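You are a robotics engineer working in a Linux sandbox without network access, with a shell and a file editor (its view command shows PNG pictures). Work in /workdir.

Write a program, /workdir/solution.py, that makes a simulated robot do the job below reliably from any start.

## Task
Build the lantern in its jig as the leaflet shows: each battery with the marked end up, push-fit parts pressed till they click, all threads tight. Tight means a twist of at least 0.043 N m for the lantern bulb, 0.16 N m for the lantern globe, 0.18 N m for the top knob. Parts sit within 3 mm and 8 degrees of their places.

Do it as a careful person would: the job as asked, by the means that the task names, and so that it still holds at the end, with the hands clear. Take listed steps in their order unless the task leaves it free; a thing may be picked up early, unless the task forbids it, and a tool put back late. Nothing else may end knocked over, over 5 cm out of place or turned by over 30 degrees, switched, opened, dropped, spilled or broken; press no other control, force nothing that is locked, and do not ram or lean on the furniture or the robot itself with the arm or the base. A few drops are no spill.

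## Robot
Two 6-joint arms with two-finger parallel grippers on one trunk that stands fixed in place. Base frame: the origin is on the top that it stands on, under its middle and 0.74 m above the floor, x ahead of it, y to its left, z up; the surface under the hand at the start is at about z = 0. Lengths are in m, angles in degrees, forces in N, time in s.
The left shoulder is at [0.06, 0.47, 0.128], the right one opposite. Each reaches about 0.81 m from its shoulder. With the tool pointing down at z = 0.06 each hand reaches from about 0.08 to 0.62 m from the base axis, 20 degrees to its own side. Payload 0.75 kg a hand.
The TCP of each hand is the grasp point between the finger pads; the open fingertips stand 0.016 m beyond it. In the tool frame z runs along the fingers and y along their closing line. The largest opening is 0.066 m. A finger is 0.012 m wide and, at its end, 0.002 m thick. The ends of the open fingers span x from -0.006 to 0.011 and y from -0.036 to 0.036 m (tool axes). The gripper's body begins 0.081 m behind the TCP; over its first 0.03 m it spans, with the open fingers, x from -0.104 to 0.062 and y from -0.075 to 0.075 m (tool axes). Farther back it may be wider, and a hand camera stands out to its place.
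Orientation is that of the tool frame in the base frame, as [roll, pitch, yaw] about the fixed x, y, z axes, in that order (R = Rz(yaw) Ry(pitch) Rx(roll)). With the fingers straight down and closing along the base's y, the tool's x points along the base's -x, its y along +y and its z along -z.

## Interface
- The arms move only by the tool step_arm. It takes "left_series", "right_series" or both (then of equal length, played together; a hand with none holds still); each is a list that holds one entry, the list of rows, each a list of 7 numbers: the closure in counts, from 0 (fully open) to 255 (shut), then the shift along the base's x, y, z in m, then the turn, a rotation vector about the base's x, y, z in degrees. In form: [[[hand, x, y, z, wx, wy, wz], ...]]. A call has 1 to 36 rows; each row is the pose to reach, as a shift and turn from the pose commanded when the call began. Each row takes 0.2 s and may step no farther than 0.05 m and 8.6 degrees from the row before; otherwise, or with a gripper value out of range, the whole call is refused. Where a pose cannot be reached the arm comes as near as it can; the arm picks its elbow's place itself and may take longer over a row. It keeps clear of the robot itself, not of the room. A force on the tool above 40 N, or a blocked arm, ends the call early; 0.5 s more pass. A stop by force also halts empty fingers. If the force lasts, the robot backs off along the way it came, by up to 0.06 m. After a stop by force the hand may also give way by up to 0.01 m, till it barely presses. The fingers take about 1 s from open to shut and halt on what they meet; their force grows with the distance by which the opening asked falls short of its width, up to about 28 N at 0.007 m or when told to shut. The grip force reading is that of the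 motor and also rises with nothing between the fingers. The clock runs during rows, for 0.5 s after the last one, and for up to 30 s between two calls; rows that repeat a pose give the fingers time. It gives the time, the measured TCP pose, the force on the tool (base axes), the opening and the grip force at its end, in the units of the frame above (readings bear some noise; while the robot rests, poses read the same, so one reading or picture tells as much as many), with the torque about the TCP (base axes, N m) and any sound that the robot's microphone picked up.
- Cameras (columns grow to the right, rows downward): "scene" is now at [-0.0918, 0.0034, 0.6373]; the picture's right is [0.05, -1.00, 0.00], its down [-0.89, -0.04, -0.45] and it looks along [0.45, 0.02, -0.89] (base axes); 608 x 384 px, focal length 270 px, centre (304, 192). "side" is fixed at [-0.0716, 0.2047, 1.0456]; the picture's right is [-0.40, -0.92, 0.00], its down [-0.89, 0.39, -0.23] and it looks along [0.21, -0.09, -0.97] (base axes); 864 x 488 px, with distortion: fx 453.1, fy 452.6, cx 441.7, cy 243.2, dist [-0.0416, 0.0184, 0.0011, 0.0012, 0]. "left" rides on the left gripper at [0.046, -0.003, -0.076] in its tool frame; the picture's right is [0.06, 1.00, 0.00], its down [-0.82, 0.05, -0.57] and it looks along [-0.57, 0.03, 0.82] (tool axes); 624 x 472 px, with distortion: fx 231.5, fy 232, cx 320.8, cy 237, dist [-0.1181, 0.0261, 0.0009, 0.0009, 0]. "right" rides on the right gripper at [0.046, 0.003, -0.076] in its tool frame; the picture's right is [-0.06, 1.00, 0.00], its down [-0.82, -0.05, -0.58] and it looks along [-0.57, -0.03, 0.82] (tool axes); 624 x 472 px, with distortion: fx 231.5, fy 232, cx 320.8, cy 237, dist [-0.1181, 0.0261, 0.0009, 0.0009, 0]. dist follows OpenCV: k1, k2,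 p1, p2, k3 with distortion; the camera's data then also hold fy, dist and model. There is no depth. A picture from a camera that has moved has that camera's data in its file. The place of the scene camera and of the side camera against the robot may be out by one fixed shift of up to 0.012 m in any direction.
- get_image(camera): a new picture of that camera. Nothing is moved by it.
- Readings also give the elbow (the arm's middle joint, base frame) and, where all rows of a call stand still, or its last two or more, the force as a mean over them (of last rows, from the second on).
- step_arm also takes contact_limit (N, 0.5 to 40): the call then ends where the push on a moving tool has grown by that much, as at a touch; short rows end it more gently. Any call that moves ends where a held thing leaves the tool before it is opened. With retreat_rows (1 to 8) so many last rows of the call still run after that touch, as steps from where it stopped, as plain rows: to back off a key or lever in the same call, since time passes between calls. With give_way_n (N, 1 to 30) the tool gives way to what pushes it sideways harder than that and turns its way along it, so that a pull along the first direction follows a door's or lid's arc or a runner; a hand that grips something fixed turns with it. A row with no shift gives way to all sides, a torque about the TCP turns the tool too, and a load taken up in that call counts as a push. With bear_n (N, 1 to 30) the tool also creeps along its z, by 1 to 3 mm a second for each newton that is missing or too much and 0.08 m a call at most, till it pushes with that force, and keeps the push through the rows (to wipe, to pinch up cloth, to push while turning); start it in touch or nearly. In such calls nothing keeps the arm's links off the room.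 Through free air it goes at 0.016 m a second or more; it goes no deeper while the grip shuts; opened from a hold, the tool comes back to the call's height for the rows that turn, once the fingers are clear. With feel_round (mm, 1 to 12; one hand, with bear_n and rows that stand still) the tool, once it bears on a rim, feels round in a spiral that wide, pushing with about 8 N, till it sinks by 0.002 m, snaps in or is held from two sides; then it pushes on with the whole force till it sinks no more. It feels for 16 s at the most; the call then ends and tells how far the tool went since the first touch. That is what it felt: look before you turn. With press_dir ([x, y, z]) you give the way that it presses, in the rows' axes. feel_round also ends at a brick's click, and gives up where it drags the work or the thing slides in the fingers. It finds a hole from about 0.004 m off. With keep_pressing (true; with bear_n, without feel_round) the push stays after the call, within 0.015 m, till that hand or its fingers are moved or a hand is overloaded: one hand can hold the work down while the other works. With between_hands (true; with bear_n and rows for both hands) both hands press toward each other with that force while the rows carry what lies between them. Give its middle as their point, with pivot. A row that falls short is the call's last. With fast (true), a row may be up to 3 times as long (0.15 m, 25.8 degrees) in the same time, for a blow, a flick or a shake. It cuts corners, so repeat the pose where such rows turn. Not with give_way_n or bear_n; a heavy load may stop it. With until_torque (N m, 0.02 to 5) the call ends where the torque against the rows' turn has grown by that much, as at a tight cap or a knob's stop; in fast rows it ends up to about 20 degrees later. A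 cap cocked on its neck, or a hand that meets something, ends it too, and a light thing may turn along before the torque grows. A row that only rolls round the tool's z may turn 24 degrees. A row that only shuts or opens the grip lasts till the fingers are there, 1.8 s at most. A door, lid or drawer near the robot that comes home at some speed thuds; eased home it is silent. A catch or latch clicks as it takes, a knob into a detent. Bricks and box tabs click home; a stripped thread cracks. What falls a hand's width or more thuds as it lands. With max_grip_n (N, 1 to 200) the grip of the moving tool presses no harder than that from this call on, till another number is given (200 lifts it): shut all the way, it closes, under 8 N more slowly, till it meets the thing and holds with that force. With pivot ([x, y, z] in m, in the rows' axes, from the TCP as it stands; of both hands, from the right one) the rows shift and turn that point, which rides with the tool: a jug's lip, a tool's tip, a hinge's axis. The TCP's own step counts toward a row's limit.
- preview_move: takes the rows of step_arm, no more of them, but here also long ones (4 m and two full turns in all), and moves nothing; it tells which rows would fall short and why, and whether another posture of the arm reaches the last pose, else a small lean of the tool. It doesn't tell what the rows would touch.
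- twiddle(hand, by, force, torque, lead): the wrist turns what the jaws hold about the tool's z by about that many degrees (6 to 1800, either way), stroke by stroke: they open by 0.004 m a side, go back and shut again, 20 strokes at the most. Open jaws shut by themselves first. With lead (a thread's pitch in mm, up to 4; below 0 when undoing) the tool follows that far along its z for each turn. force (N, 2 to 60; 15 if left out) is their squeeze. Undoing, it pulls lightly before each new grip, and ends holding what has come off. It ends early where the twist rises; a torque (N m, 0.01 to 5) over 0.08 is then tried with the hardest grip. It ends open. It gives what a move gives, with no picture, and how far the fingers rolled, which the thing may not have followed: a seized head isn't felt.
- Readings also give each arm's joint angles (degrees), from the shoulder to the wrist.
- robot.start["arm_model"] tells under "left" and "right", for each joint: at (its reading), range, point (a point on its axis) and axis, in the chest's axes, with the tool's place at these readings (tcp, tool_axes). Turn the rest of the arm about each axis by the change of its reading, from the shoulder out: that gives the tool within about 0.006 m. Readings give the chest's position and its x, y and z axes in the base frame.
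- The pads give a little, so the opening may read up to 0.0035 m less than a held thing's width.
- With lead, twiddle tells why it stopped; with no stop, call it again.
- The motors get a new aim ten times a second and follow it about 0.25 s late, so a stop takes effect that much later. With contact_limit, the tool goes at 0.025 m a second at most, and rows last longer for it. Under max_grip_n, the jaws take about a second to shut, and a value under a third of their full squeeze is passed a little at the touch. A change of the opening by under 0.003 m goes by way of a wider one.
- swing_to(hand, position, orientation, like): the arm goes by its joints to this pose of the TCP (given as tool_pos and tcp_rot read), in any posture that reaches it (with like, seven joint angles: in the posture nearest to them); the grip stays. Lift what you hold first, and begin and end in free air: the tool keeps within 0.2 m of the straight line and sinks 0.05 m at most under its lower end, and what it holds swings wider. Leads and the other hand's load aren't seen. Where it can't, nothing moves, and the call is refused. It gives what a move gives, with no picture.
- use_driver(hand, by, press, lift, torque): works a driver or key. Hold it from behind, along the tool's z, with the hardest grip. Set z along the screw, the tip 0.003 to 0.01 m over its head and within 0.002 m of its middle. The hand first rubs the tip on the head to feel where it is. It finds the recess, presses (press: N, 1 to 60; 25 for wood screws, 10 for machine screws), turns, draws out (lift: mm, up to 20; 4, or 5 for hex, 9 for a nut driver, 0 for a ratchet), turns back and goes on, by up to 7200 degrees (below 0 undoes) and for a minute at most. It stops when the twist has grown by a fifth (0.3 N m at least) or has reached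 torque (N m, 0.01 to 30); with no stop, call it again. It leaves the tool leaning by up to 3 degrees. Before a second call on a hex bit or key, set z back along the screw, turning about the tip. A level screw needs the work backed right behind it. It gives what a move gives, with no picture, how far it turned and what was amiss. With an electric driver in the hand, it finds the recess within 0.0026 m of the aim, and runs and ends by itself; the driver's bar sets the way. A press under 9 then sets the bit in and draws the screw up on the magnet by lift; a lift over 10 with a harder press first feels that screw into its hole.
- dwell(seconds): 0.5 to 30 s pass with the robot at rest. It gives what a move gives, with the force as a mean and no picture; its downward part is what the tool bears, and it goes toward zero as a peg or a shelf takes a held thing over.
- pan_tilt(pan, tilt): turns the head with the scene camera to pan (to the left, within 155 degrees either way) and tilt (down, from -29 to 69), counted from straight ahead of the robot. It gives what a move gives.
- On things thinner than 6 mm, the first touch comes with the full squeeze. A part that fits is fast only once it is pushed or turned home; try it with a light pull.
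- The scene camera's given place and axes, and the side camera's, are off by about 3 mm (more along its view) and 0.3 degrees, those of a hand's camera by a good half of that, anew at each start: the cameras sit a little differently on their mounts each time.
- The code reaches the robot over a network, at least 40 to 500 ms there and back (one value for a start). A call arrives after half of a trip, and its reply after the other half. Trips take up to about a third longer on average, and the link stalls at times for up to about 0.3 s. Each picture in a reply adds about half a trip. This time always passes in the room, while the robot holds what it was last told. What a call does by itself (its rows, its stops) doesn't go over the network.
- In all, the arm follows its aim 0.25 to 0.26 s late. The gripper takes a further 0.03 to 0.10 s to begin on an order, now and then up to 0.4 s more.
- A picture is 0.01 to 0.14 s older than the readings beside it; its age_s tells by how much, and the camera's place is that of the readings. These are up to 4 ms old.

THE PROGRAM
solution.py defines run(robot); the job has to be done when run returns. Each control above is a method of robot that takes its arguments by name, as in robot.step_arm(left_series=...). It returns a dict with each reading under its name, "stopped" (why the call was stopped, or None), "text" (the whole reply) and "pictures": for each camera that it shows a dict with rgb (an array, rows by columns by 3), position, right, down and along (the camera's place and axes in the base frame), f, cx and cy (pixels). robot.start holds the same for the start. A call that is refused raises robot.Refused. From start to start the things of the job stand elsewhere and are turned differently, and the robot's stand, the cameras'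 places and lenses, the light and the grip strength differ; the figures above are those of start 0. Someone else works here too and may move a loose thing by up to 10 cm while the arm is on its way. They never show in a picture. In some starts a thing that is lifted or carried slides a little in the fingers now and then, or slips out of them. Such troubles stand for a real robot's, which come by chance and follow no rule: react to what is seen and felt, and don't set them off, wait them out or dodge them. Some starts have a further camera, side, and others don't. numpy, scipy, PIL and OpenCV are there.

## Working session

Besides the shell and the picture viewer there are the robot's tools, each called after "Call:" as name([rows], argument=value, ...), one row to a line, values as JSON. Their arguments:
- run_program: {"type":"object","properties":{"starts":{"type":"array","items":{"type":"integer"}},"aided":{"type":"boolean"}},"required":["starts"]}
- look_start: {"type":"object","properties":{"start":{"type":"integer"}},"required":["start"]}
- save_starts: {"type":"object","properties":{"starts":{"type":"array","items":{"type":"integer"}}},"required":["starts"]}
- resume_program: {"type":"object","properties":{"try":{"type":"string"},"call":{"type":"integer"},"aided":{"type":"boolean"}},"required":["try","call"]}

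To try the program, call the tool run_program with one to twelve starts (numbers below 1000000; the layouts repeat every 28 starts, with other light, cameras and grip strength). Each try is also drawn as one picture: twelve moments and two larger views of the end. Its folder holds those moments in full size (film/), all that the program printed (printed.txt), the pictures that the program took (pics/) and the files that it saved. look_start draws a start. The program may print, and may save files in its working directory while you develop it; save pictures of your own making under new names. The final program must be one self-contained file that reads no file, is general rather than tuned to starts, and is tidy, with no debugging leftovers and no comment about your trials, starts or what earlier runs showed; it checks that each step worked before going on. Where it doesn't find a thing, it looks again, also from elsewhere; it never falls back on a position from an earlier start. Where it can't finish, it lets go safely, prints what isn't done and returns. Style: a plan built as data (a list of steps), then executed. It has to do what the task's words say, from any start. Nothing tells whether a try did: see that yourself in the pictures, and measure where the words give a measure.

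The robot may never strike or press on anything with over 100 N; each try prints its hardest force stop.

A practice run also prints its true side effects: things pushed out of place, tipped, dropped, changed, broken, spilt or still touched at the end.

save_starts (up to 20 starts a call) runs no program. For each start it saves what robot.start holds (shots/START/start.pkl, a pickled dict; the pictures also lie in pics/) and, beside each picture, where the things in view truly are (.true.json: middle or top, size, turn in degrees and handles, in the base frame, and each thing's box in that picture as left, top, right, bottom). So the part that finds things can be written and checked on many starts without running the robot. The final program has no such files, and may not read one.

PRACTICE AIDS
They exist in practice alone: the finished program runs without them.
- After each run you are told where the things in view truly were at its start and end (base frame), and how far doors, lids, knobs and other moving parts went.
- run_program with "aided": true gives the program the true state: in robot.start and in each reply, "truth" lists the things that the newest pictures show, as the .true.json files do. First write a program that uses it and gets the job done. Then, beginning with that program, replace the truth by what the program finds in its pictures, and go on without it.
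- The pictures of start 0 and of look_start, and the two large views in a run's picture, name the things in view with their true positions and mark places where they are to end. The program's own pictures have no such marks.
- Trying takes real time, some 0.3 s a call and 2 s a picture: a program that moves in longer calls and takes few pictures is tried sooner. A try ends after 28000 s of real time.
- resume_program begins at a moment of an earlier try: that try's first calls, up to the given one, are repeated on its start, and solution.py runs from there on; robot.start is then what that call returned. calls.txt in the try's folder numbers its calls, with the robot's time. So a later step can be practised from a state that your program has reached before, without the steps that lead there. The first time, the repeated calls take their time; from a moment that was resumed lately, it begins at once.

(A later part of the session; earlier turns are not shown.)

```bash
cd /workdir; python3 -c "
import cv2,numpy as np,pickle
L=pickle.load(open('runs/005_start0/log.pkl','rb'))
for i,(t,c,r,p) in enumerate(L): print(i,t,c,r[c+'_tool_pos'],r[c+'_tcp_rot'])
ims=[L[i][3]['pictures']['left']['rgb'][::-1,::-1,::-1][0:330,120:500] for i in (0,1,2,3,4,9,8,7,6,5)]
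ims=[cv2.resize(i,None,fx=1.0,fy=1.0,interpolation=cv2.INTER_CUBIC) for i in ims]
cv2.imwrite('v/a.png',np.vstack([np.hstack(ims[:5]),np.hstack(ims[5:])]))"
```

```text
0 leaf left [0.4962, 0.2799, 0.1976] [180.0, 9.4, -180.0]
1 leaf left [0.4986, 0.2012, 0.1967] [180.0, 9.7, 179.9]
2 leaf left [0.5004, 0.121, 0.1961] [179.9, 9.8, 179.8]
3 leaf left [0.5004, 0.1072, 0.1996] [-179.7, 10.2, 179.9]
4 leaf left [0.4995, 0.1065, 0.1955] [179.8, 9.8, 179.8]
5 leaf left [0.4652, 0.1081, 0.1086] [177.9, 7.8, 179.6]
6 leaf left [0.4678, 0.1743, 0.1185] [178.9, 8.7, 179.9]
7 leaf left [0.4673, 0.253, 0.1225] [179.3, 8.7, 179.9]
8 leaf left [0.4687, 0.3336, 0.1258] [179.7, 8.7, 180.0]
9 leaf left [0.4686, 0.4141, 0.1259] [-179.9, 8.6, 180.0]
10 cover left [0.3879, 0.4159, 0.1297] [-179.5, 0.6, -179.9]
11 cover left [0.3887, 0.4145, 0.1302] [-179.3, 0.5, 120.2]
12 cover left [0.3394, 0.4147, 0.1149] [-179.2, 20.6, 179.8]
13 hood left [0.3095, 0.5678, 0.0666] [-179.6, 0.9, -179.9]
14 hood left [0.3101, 0.5682, 0.0568] [-179.4, 0.6, 120.3]
15 bat left [0.2762, 0.4232, 0.1017] [-179.4, 0.7, 149.9]
16 base left [0.2895, 0.2555, 0.1157] [-179.4, 0.5, -179.9]
17 base left [0.2888, 0.255, 0.1148] [-179.3, 0.8, 110.1]
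18 gasket left [0.4054, 0.3041, 0.1059] [-179.5, 1.1, 150.0]
19 disc left [0.0826, 0.4126, 0.1348] [-179.4, 1.4, 99.8]
20 globe left [0.1525, 0.2006, 0.2386] [-179.8, 0.8, 119.6]
21 globe left [0.1545, 0.2427, 0.2018] [-179.5, 21.1, 90.0]
22 x left [0.2998, 0.5329, 0.3302] [-179.2, 1.3, 179.5]
23 bat right [0.204, -0.0612, 0.1039] [179.0, 0.3, -120.5]
24 cone right [0.2313, -0.1987, 0.0669] [178.9, 0.4, -140.0]
25 bulb right [0.2988, -0.2783, 0.0765] [178.9, 0.4, -150.0]
26 button right [0.2577, -0.1205, 0.0597] [179.0, 0.4, -169.9]
27 washer right [0.2497, -0.0101, 0.0583] [179.2, 0.3, -169.9]
28 knob right [0.1098, -0.106, 0.0605] [179.1, 0.4, -110.2]
29 bars right [0.3244, -0.0706, 0.1492] [179.2, 0.4, -169.7]
30 handle right [0.4193, -0.1102, 0.1179] [179.3, 0.5, -170.1]
31 tube right [0.4126, -0.0403, 0.062] [-179.6, -2.0, -159.5]
```

View /workdir/v/a.png

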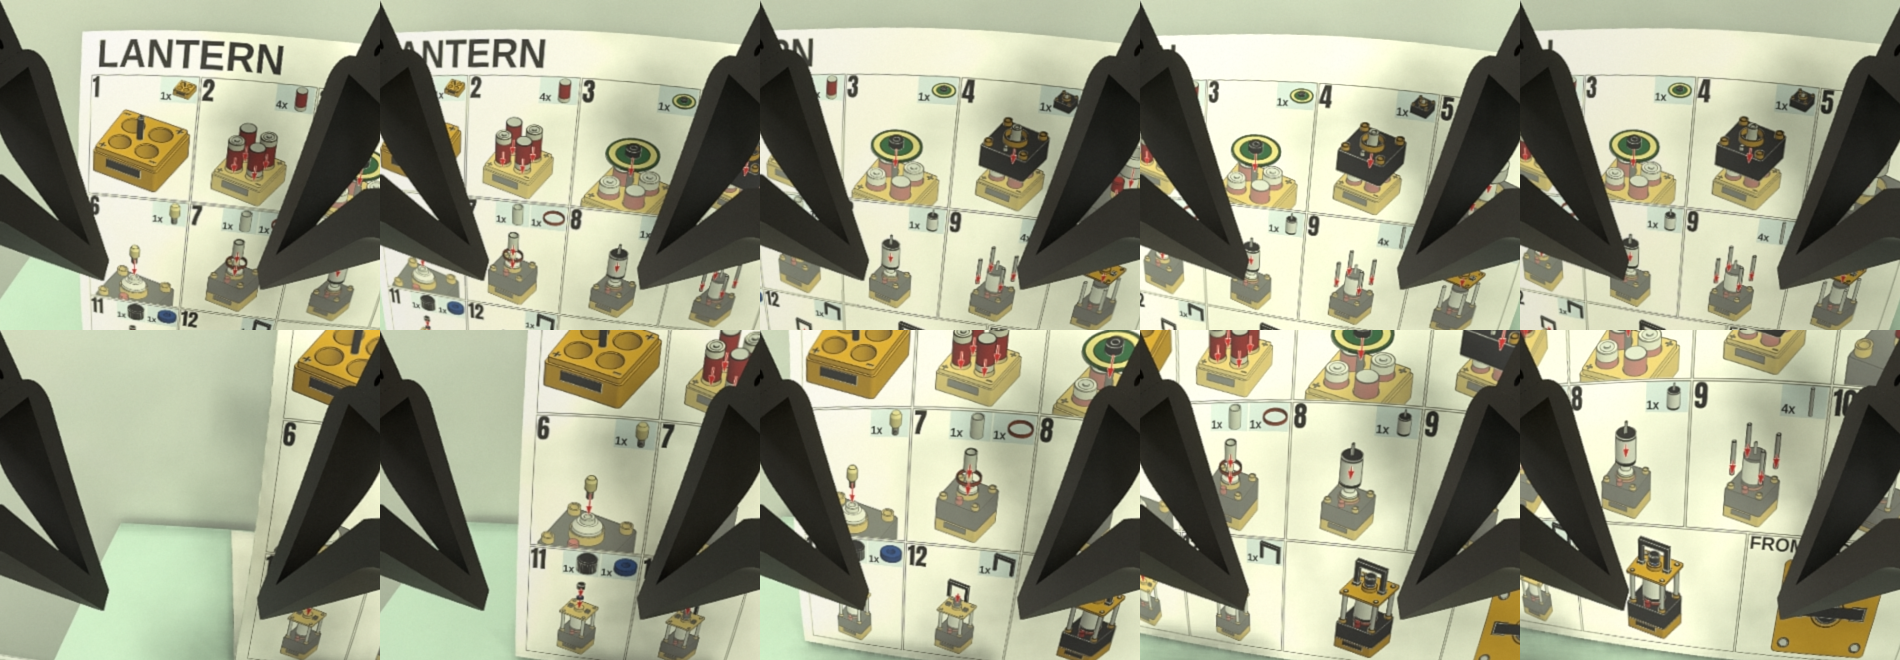

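```bash
cd /workdir; python3 -c "
import cv2,numpy as np,pickle
L=pickle.load(open('runs/005_start0/log.pkl','rb'))
ims=[L[i][3]['pictures'][L[i][1]]['rgb'][::-1,::-1,::-1][200:472,150:460] for i in (23,24,25,26,27,28,29,30,31,15,16,18)]
ims=[cv2.resize(i,None,fx=1.5,fy=1.5,interpolation=cv2.INTER_CUBIC) for i in ims]
cv2.imwrite('v/a.png',np.vstack([np.hstack(ims[:4]),np.hstack(ims[4:8]),np.hstack(ims[8:])]))
def z(i,b,s): return cv2.resize(L[i][3]['pictures']['left']['rgb'][::-1,::-1,::-1][b[1]:b[3],b[0]:b[2]],None,fx=s,fy=s,interpolation=cv2.INTER_CUBIC)
ims=[z(0,(200,70,330,200),4.5),z(1,(200,70,330,200),4.5),z(3,(270,80,400,210),4.5),z(8,(260,90,390,220),4.5),z(7,(270,70,400,200),4.5),z(5,(200,195,330,325),4.5)]
cv2.imwrite('v/b.png',np.vstack([np.hstack(ims[:3]),np.hstack(ims[3:])]))"
```

```text
(no output)
```

View /workdir/v/a.png

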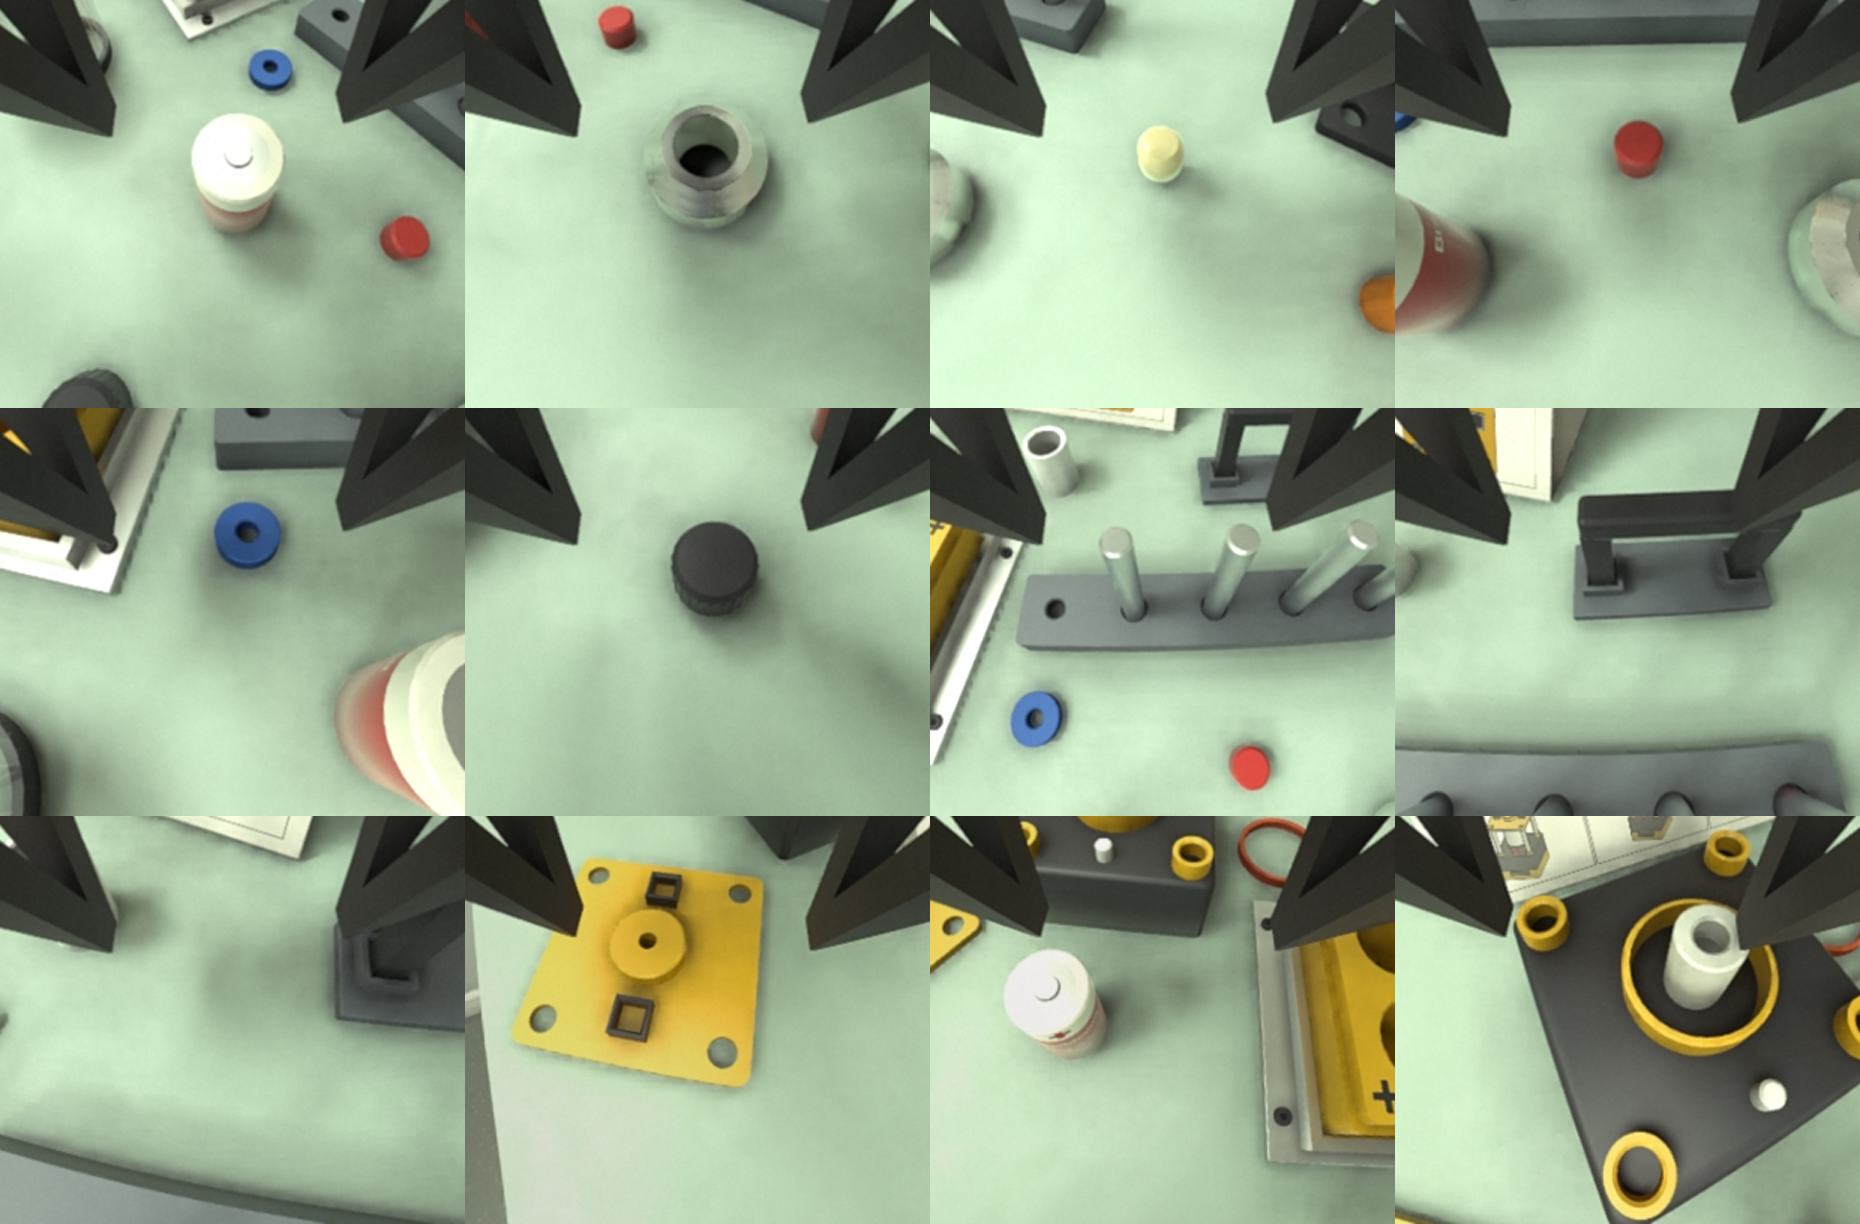

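View /workdir/v/b.png

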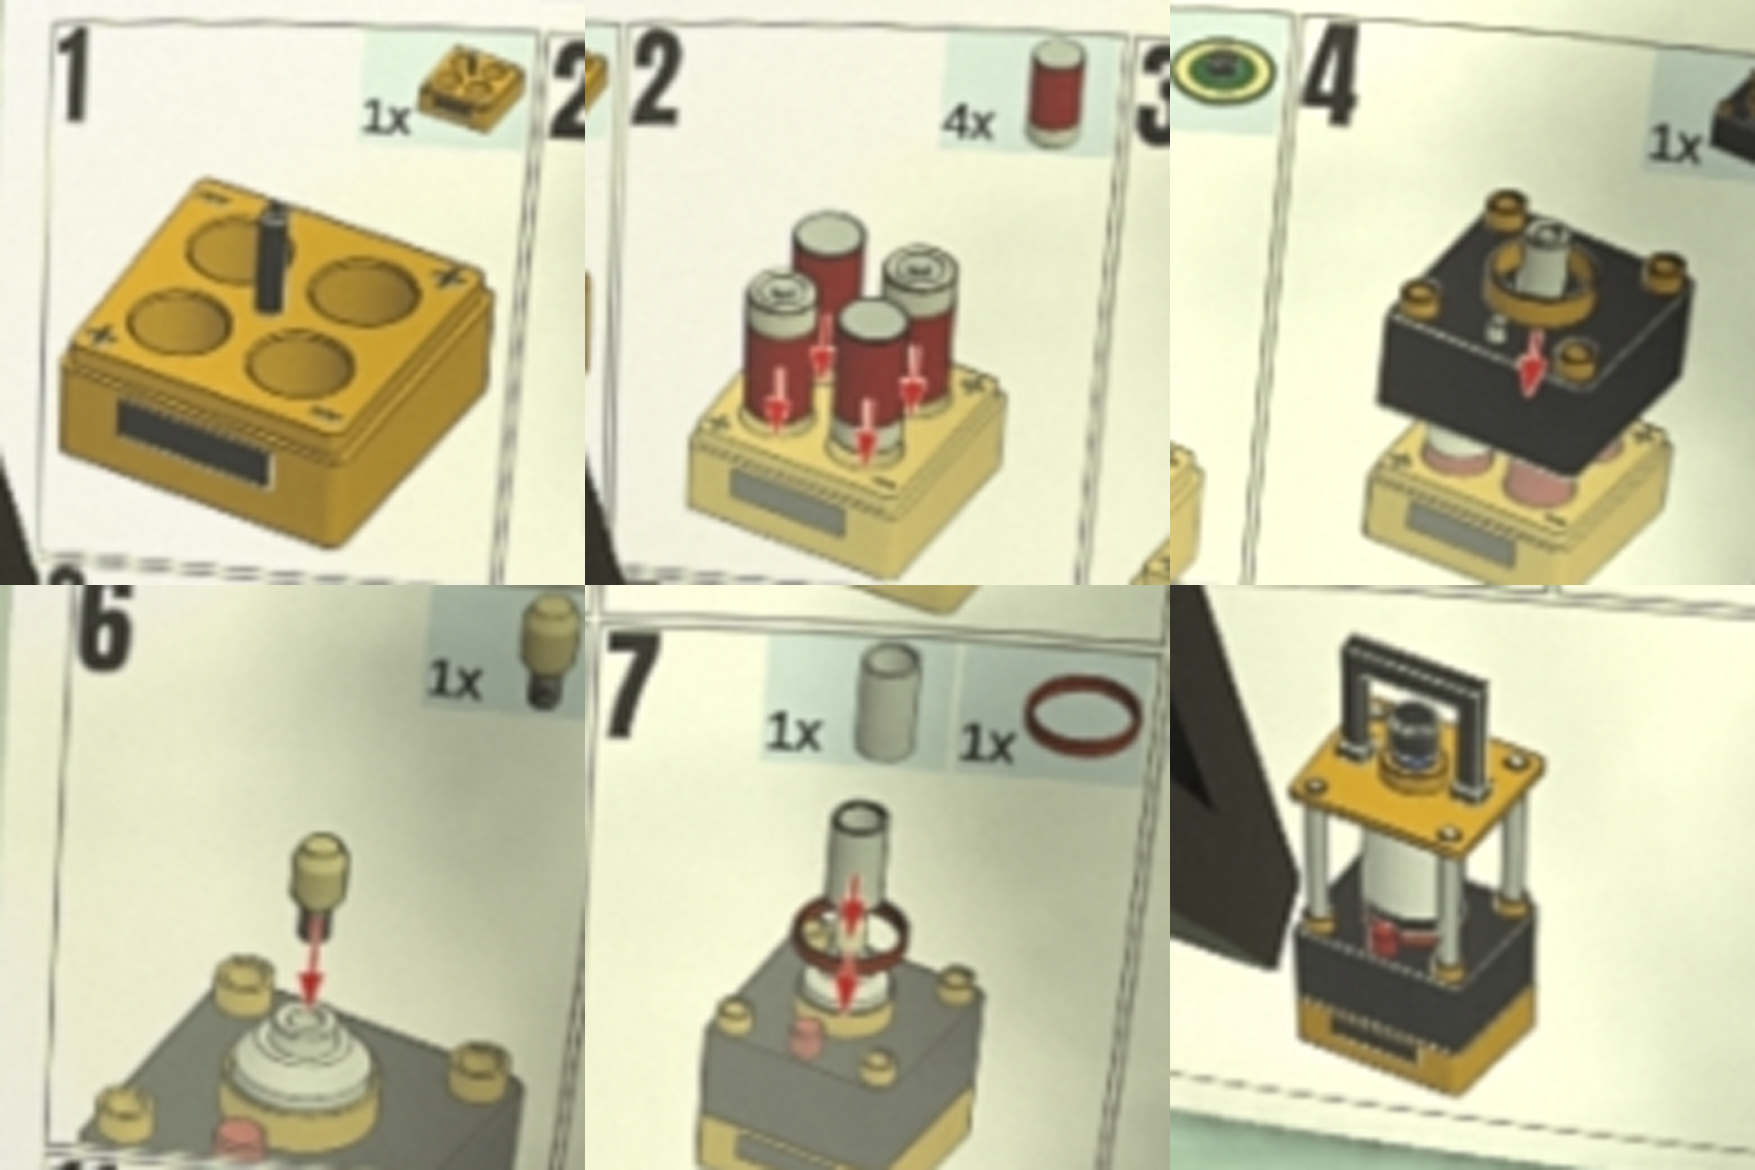

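```bash
cd /workdir
cat > dev.py <<'E'
import numpy as np, pickle, time
from scipy.spatial.transform import Rotation as Ro
def R(rpy): return Ro.from_euler('xyz',rpy,degrees=True)
D=R([180,0,180])
def X(a): return Ro.from_euler('x',a,degrees=True)
def Y(a): return Ro.from_euler('y',a,degrees=True)
def Z(a): return Ro.from_euler('z',a,degrees=True)
class Dev:
    def __init__(s,robot):
        s.robot=robot; st=robot.start; s.r=st
        s.cmd={h:(np.array(st[h+'_tool_pos']),R(st[h+'_tcp_rot'])) for h in ('left','right')}
        s.log=[]; s.moves=[]; s.g={'left':0,'right':0}
    def move(s,h,p,rot=None,g=None,hold=0,step=0.04,**kw):
        p0,r0=s.cmd[h]
        if rot is None: rot=r0
        if g is None: g=s.g[h]
        s.g[h]=g
        d=np.array(p)-p0; w=(rot*r0.inv()).as_rotvec(degrees=True)
        n=int(max(np.linalg.norm(d)/step,np.linalg.norm(w)/8))+1
        rows=[[g,*(d*(i+1)/n),*(w*(i+1)/n)] for i in range(n)]
        rows+= [rows[-1]]*hold
        t=time.time()
        r=s.robot.step_arm(**{h+'_series':[rows]},**kw)
        s.cmd[h]=(np.array(p),rot)
        extra=[l for l in r['text'].split('\n') if not l.startswith(('clock','left_','right_','chest','head','left joints','right joints'))]
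        if extra or r['stopped']: print(p,r['stopped'],extra)
        if 'commanded pose is now' in r['text']: s.cmd[h]=(np.array(r[h+'_tool_pos']),R(r[h+'_tcp_rot']))
        s.moves.append((h,np.array(p),rot.as_matrix(),{k:v for k,v in r.items() if k!='truth'},time.time()-t,len(rows)))
        s.r=r
        return r
    def pic(s,c,tag=''):
        r=s.robot.get_image(camera=c)
        s.log.append((tag,c,s.r,r))
    def look(s,h,tag,x,y,z,pitch=0,yaw=0,up=0.17,roll=0):
        p=s.cmd[h][0]
        if p[2]<up and np.hypot(p[0]-x,p[1]-y)>0.03: s.move(h,[p[0],p[1],up])
        rot=Z(yaw)*Y(pitch)*X(roll)*D
        if z<up and s.cmd[h][0][2]>=up: s.move(h,[x,y,up],rot)
        s.move(h,[x,y,z],rot,hold=1); s.pic(h,tag)
    def save(s):
        pickle.dump((s.log,s.moves,s.robot.start),open('log.pkl','wb'))
E
cat > solution.py <<'E'
import sys; sys.path.insert(0,'/workdir')
from dev import *
def run(robot):
    t0=time.time()
    d=Dev(robot); m=d.move; look=d.look
    m('right',[0.35,-0.35,0.3],D)
    for (x,y,z,p,yaw,roll) in [(0.29,0.12,0.2,0,0,0),(0.29,0.12,0.11,0,0,0),(0.29,0.12,0.11,0,-45,0),(0.29,0.12,0.11,0,-90,0),(0.29,0.12,0.11,0,-135,0),(0.29,0.12,0.11,0,-180,0),(0.29,0.12,0.11,0,-90,0),(0.29,0.12,0.11,0,0,0),(0.29,0.12,0.11,0,45,0),(0.29,0.12,0.11,0,90,0),(0.29,0.12,0.2,0,0,0),(0.29,0.12,0.28,0,0,0),(0.29,0.12,0.2,0,-90,0),
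        (0.29,0.12,0.12,-25,0,0),(0.29,0.12,0.12,-25,-60,0),(0.29,0.12,0.12,-45,-60,0),(0.29,0.12,0.12,20,-60,0),(0.29,0.12,0.12,0,-60,25),(0.29,0.12,0.12,0,-60,-25),
        (0.2,0.2,0.2,0,-45,0),(0.2,0.04,0.2,0,0,0),(0.38,0.06,0.2,0,0,0),(0.38,0.2,0.2,0,0,0),(0.2,0.3,0.2,0,-60,0)]:
        look('left','base',x,y,z,p,yaw,roll=roll,up=0)
    # small moves
    p=np.array([0.29,0.12,0.15]); m('left',p,Z(-56)*D)
    for ax in range(3):
        for k in [1,2,3,4,6,8,12,16,14,12,10,8,4,0,-4,0]:
            q=p.copy(); q[ax]+=k*0.001; m('left',q)
        d.pic('left','base')
    for yaw in (0,-70,-140): look('left','cover',0.39,0.28,0.125,yaw=yaw)
    look('left','cover',0.345,0.33,0.10,pitch=-30,yaw=-45)
    for yaw in (0,-70): look('left','hood',0.311,0.433,0.055,yaw=yaw)
    look('left','hood',0.30,0.433,0.045,pitch=-30)
    look('left','disc',0.083,0.28,0.05,yaw=-80)
    look('left','disc',0.083,0.28,0.04,yaw=-160,pitch=-20)
    look('left','globe',0.153,0.065,0.16,yaw=-60)
    look('left','globe',0.153,0.065,0.16,yaw=-110,pitch=-30)
    m('left',[0.3,0.4,0.25],D)
    m('left',[0.6,0.1,0.25],D)
    d.save(); print(time.time()-t0)
E
```

```text
(no output)
```

Call:
run_program(starts=[0,28])

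```text
start 0: the program ran to its end; ended at 144 s after 135 calls; force stops 0; side effects: none; picture: runs/006_start0/film.png
truly, at the start (base frame, m): large battery middle [0.203, -0.061, 0.031], turned 83.0 degrees; large battery middle [0.096, 0.149, 0.031], turned 46.0 degrees; large battery middle [0.169, 0.167, 0.031], turned 113.0 degrees; large battery middle [0.277, 0.288, 0.031], turned -63.0 degrees; contact disc middle [0.083, 0.28, 0.008], turned 47.0 degrees; reflector cone middle [0.231, -0.199, 0.014], turned 151.0 degrees; diffuser tube middle [0.41, 0.03, 0.024], turned -138.0 degrees; globe gasket middle [0.407, 0.17, 0.004], turned 115.0 degrees; lantern hood middle [0.311, 0.433, 0.009], turned 146.0 degrees; sealing washer middle [0.259, -0.009, 0.004], turned -105.0 degrees; battery cover middle [0.39, 0.28, 0.045], turned -90.0 degrees; switch button middle [0.258, -0.12, 0.008], turned 47.0 degrees; lantern bulb middle [0.299, -0.277, 0.019], turned 102.0 degrees; lantern globe middle [0.153, 0.065, 0.062], turned 131.0 degrees; guard bar middle [0.322, -0.049, 0.058], turned -79.0 degrees; guard bar middle [0.331, -0.094, 0.058], turned -79.0 degrees
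truly, at the end (base frame, m): large battery middle [0.203, -0.061, 0.031], turned 83.0 degrees; large battery middle [0.096, 0.149, 0.031], turned 46.0 degrees; large battery middle [0.169, 0.167, 0.031], turned 113.0 degrees; large battery middle [0.277, 0.288, 0.031], turned -63.0 degrees; contact disc middle [0.083, 0.28, 0.008], turned 47.0 degrees; reflector cone middle [0.231, -0.199, 0.014], turned 151.0 degrees; diffuser tube middle [0.41, 0.03, 0.024], turned -138.0 degrees; globe gasket middle [0.407, 0.17, 0.004], turned 115.0 degrees; lantern hood middle [0.311, 0.433, 0.009], turned 146.0 degrees; sealing washer middle [0.259, -0.009, 0.004], turned -105.0 degrees; battery cover middle [0.39, 0.28, 0.045], turned -90.0 degrees; switch button middle [0.258, -0.12, 0.008], turned 47.0 degrees; lantern bulb middle [0.299, -0.277, 0.019], turned 102.0 degrees; lantern globe middle [0.153, 0.065, 0.062], turned 131.0 degrees; guard bar middle [0.322, -0.049, 0.058], turned -79.0 degrees; guard bar middle [0.331, -0.094, 0.058], turned -79.0 degrees
[0.6, 0.1, 0.25] None ['left hand out of reach, approached as far as the arm can: row 8 (row 8: the arm is stretched; short by 0.029 m and 0.0 degrees)']
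120.23175263404846

start 28: the program ran to its end; ended at 193 s after 135 calls; force stops 0; side effects: none; picture: runs/006_start28/film.png
truly, at the start (base frame, m): large battery middle [0.203, -0.061, 0.031], turned 83.0 degrees; large battery middle [0.096, 0.149, 0.031], turned 46.0 degrees; large battery middle [0.169, 0.167, 0.031], turned 113.0 degrees; large battery middle [0.277, 0.288, 0.031], turned -63.0 degrees; contact disc middle [0.083, 0.28, 0.008], turned 47.0 degrees; reflector cone middle [0.231, -0.199, 0.014], turned 151.0 degrees; diffuser tube middle [0.41, 0.03, 0.024], turned -138.0 degrees; globe gasket middle [0.407, 0.17, 0.004], turned 115.0 degrees; lantern hood middle [0.311, 0.433, 0.009], turned 146.0 degrees; sealing washer middle [0.259, -0.008, 0.004], turned -105.0 degrees; battery cover middle [0.39, 0.28, 0.045], turned -90.0 degrees; switch button middle [0.258, -0.12, 0.008], turned 47.0 degrees; lantern bulb middle [0.299, -0.277, 0.019], turned 102.0 degrees; lantern globe middle [0.153, 0.065, 0.062], turned 131.0 degrees; guard bar middle [0.323, -0.049, 0.058], turned -79.0 degrees; guard bar middle [0.331, -0.094, 0.058], turned -79.0 degrees
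truly, at the end (base frame, m): large battery middle [0.203, -0.061, 0.031], turned 83.0 degrees; large battery middle [0.096, 0.149, 0.031], turned 46.0 degrees; large battery middle [0.169, 0.167, 0.031], turned 113.0 degrees; large battery middle [0.277, 0.288, 0.031], turned -63.0 degrees; contact disc middle [0.083, 0.28, 0.008], turned 47.0 degrees; reflector cone middle [0.231, -0.199, 0.014], turned 151.0 degrees; diffuser tube middle [0.41, 0.03, 0.024], turned -138.0 degrees; globe gasket middle [0.407, 0.17, 0.004], turned 115.0 degrees; lantern hood middle [0.311, 0.433, 0.009], turned 146.0 degrees; sealing washer middle [0.259, -0.008, 0.004], turned -105.0 degrees; battery cover middle [0.39, 0.28, 0.045], turned -90.0 degrees; switch button middle [0.258, -0.12, 0.008], turned 47.0 degrees; lantern bulb middle [0.299, -0.277, 0.019], turned 102.0 degrees; lantern globe middle [0.153, 0.065, 0.062], turned 131.0 degrees; guard bar middle [0.323, -0.049, 0.058], turned -79.0 degrees; guard bar middle [0.331, -0.094, 0.058], turned -79.0 degrees
[0.6, 0.1, 0.25] None ['left hand out of reach, approached as far as the arm can: row 8 (row 8: joint 5 at its end (1 is at the shoulder); short by 0.028 m and 0.0 degrees)']
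140.98755311965942
```

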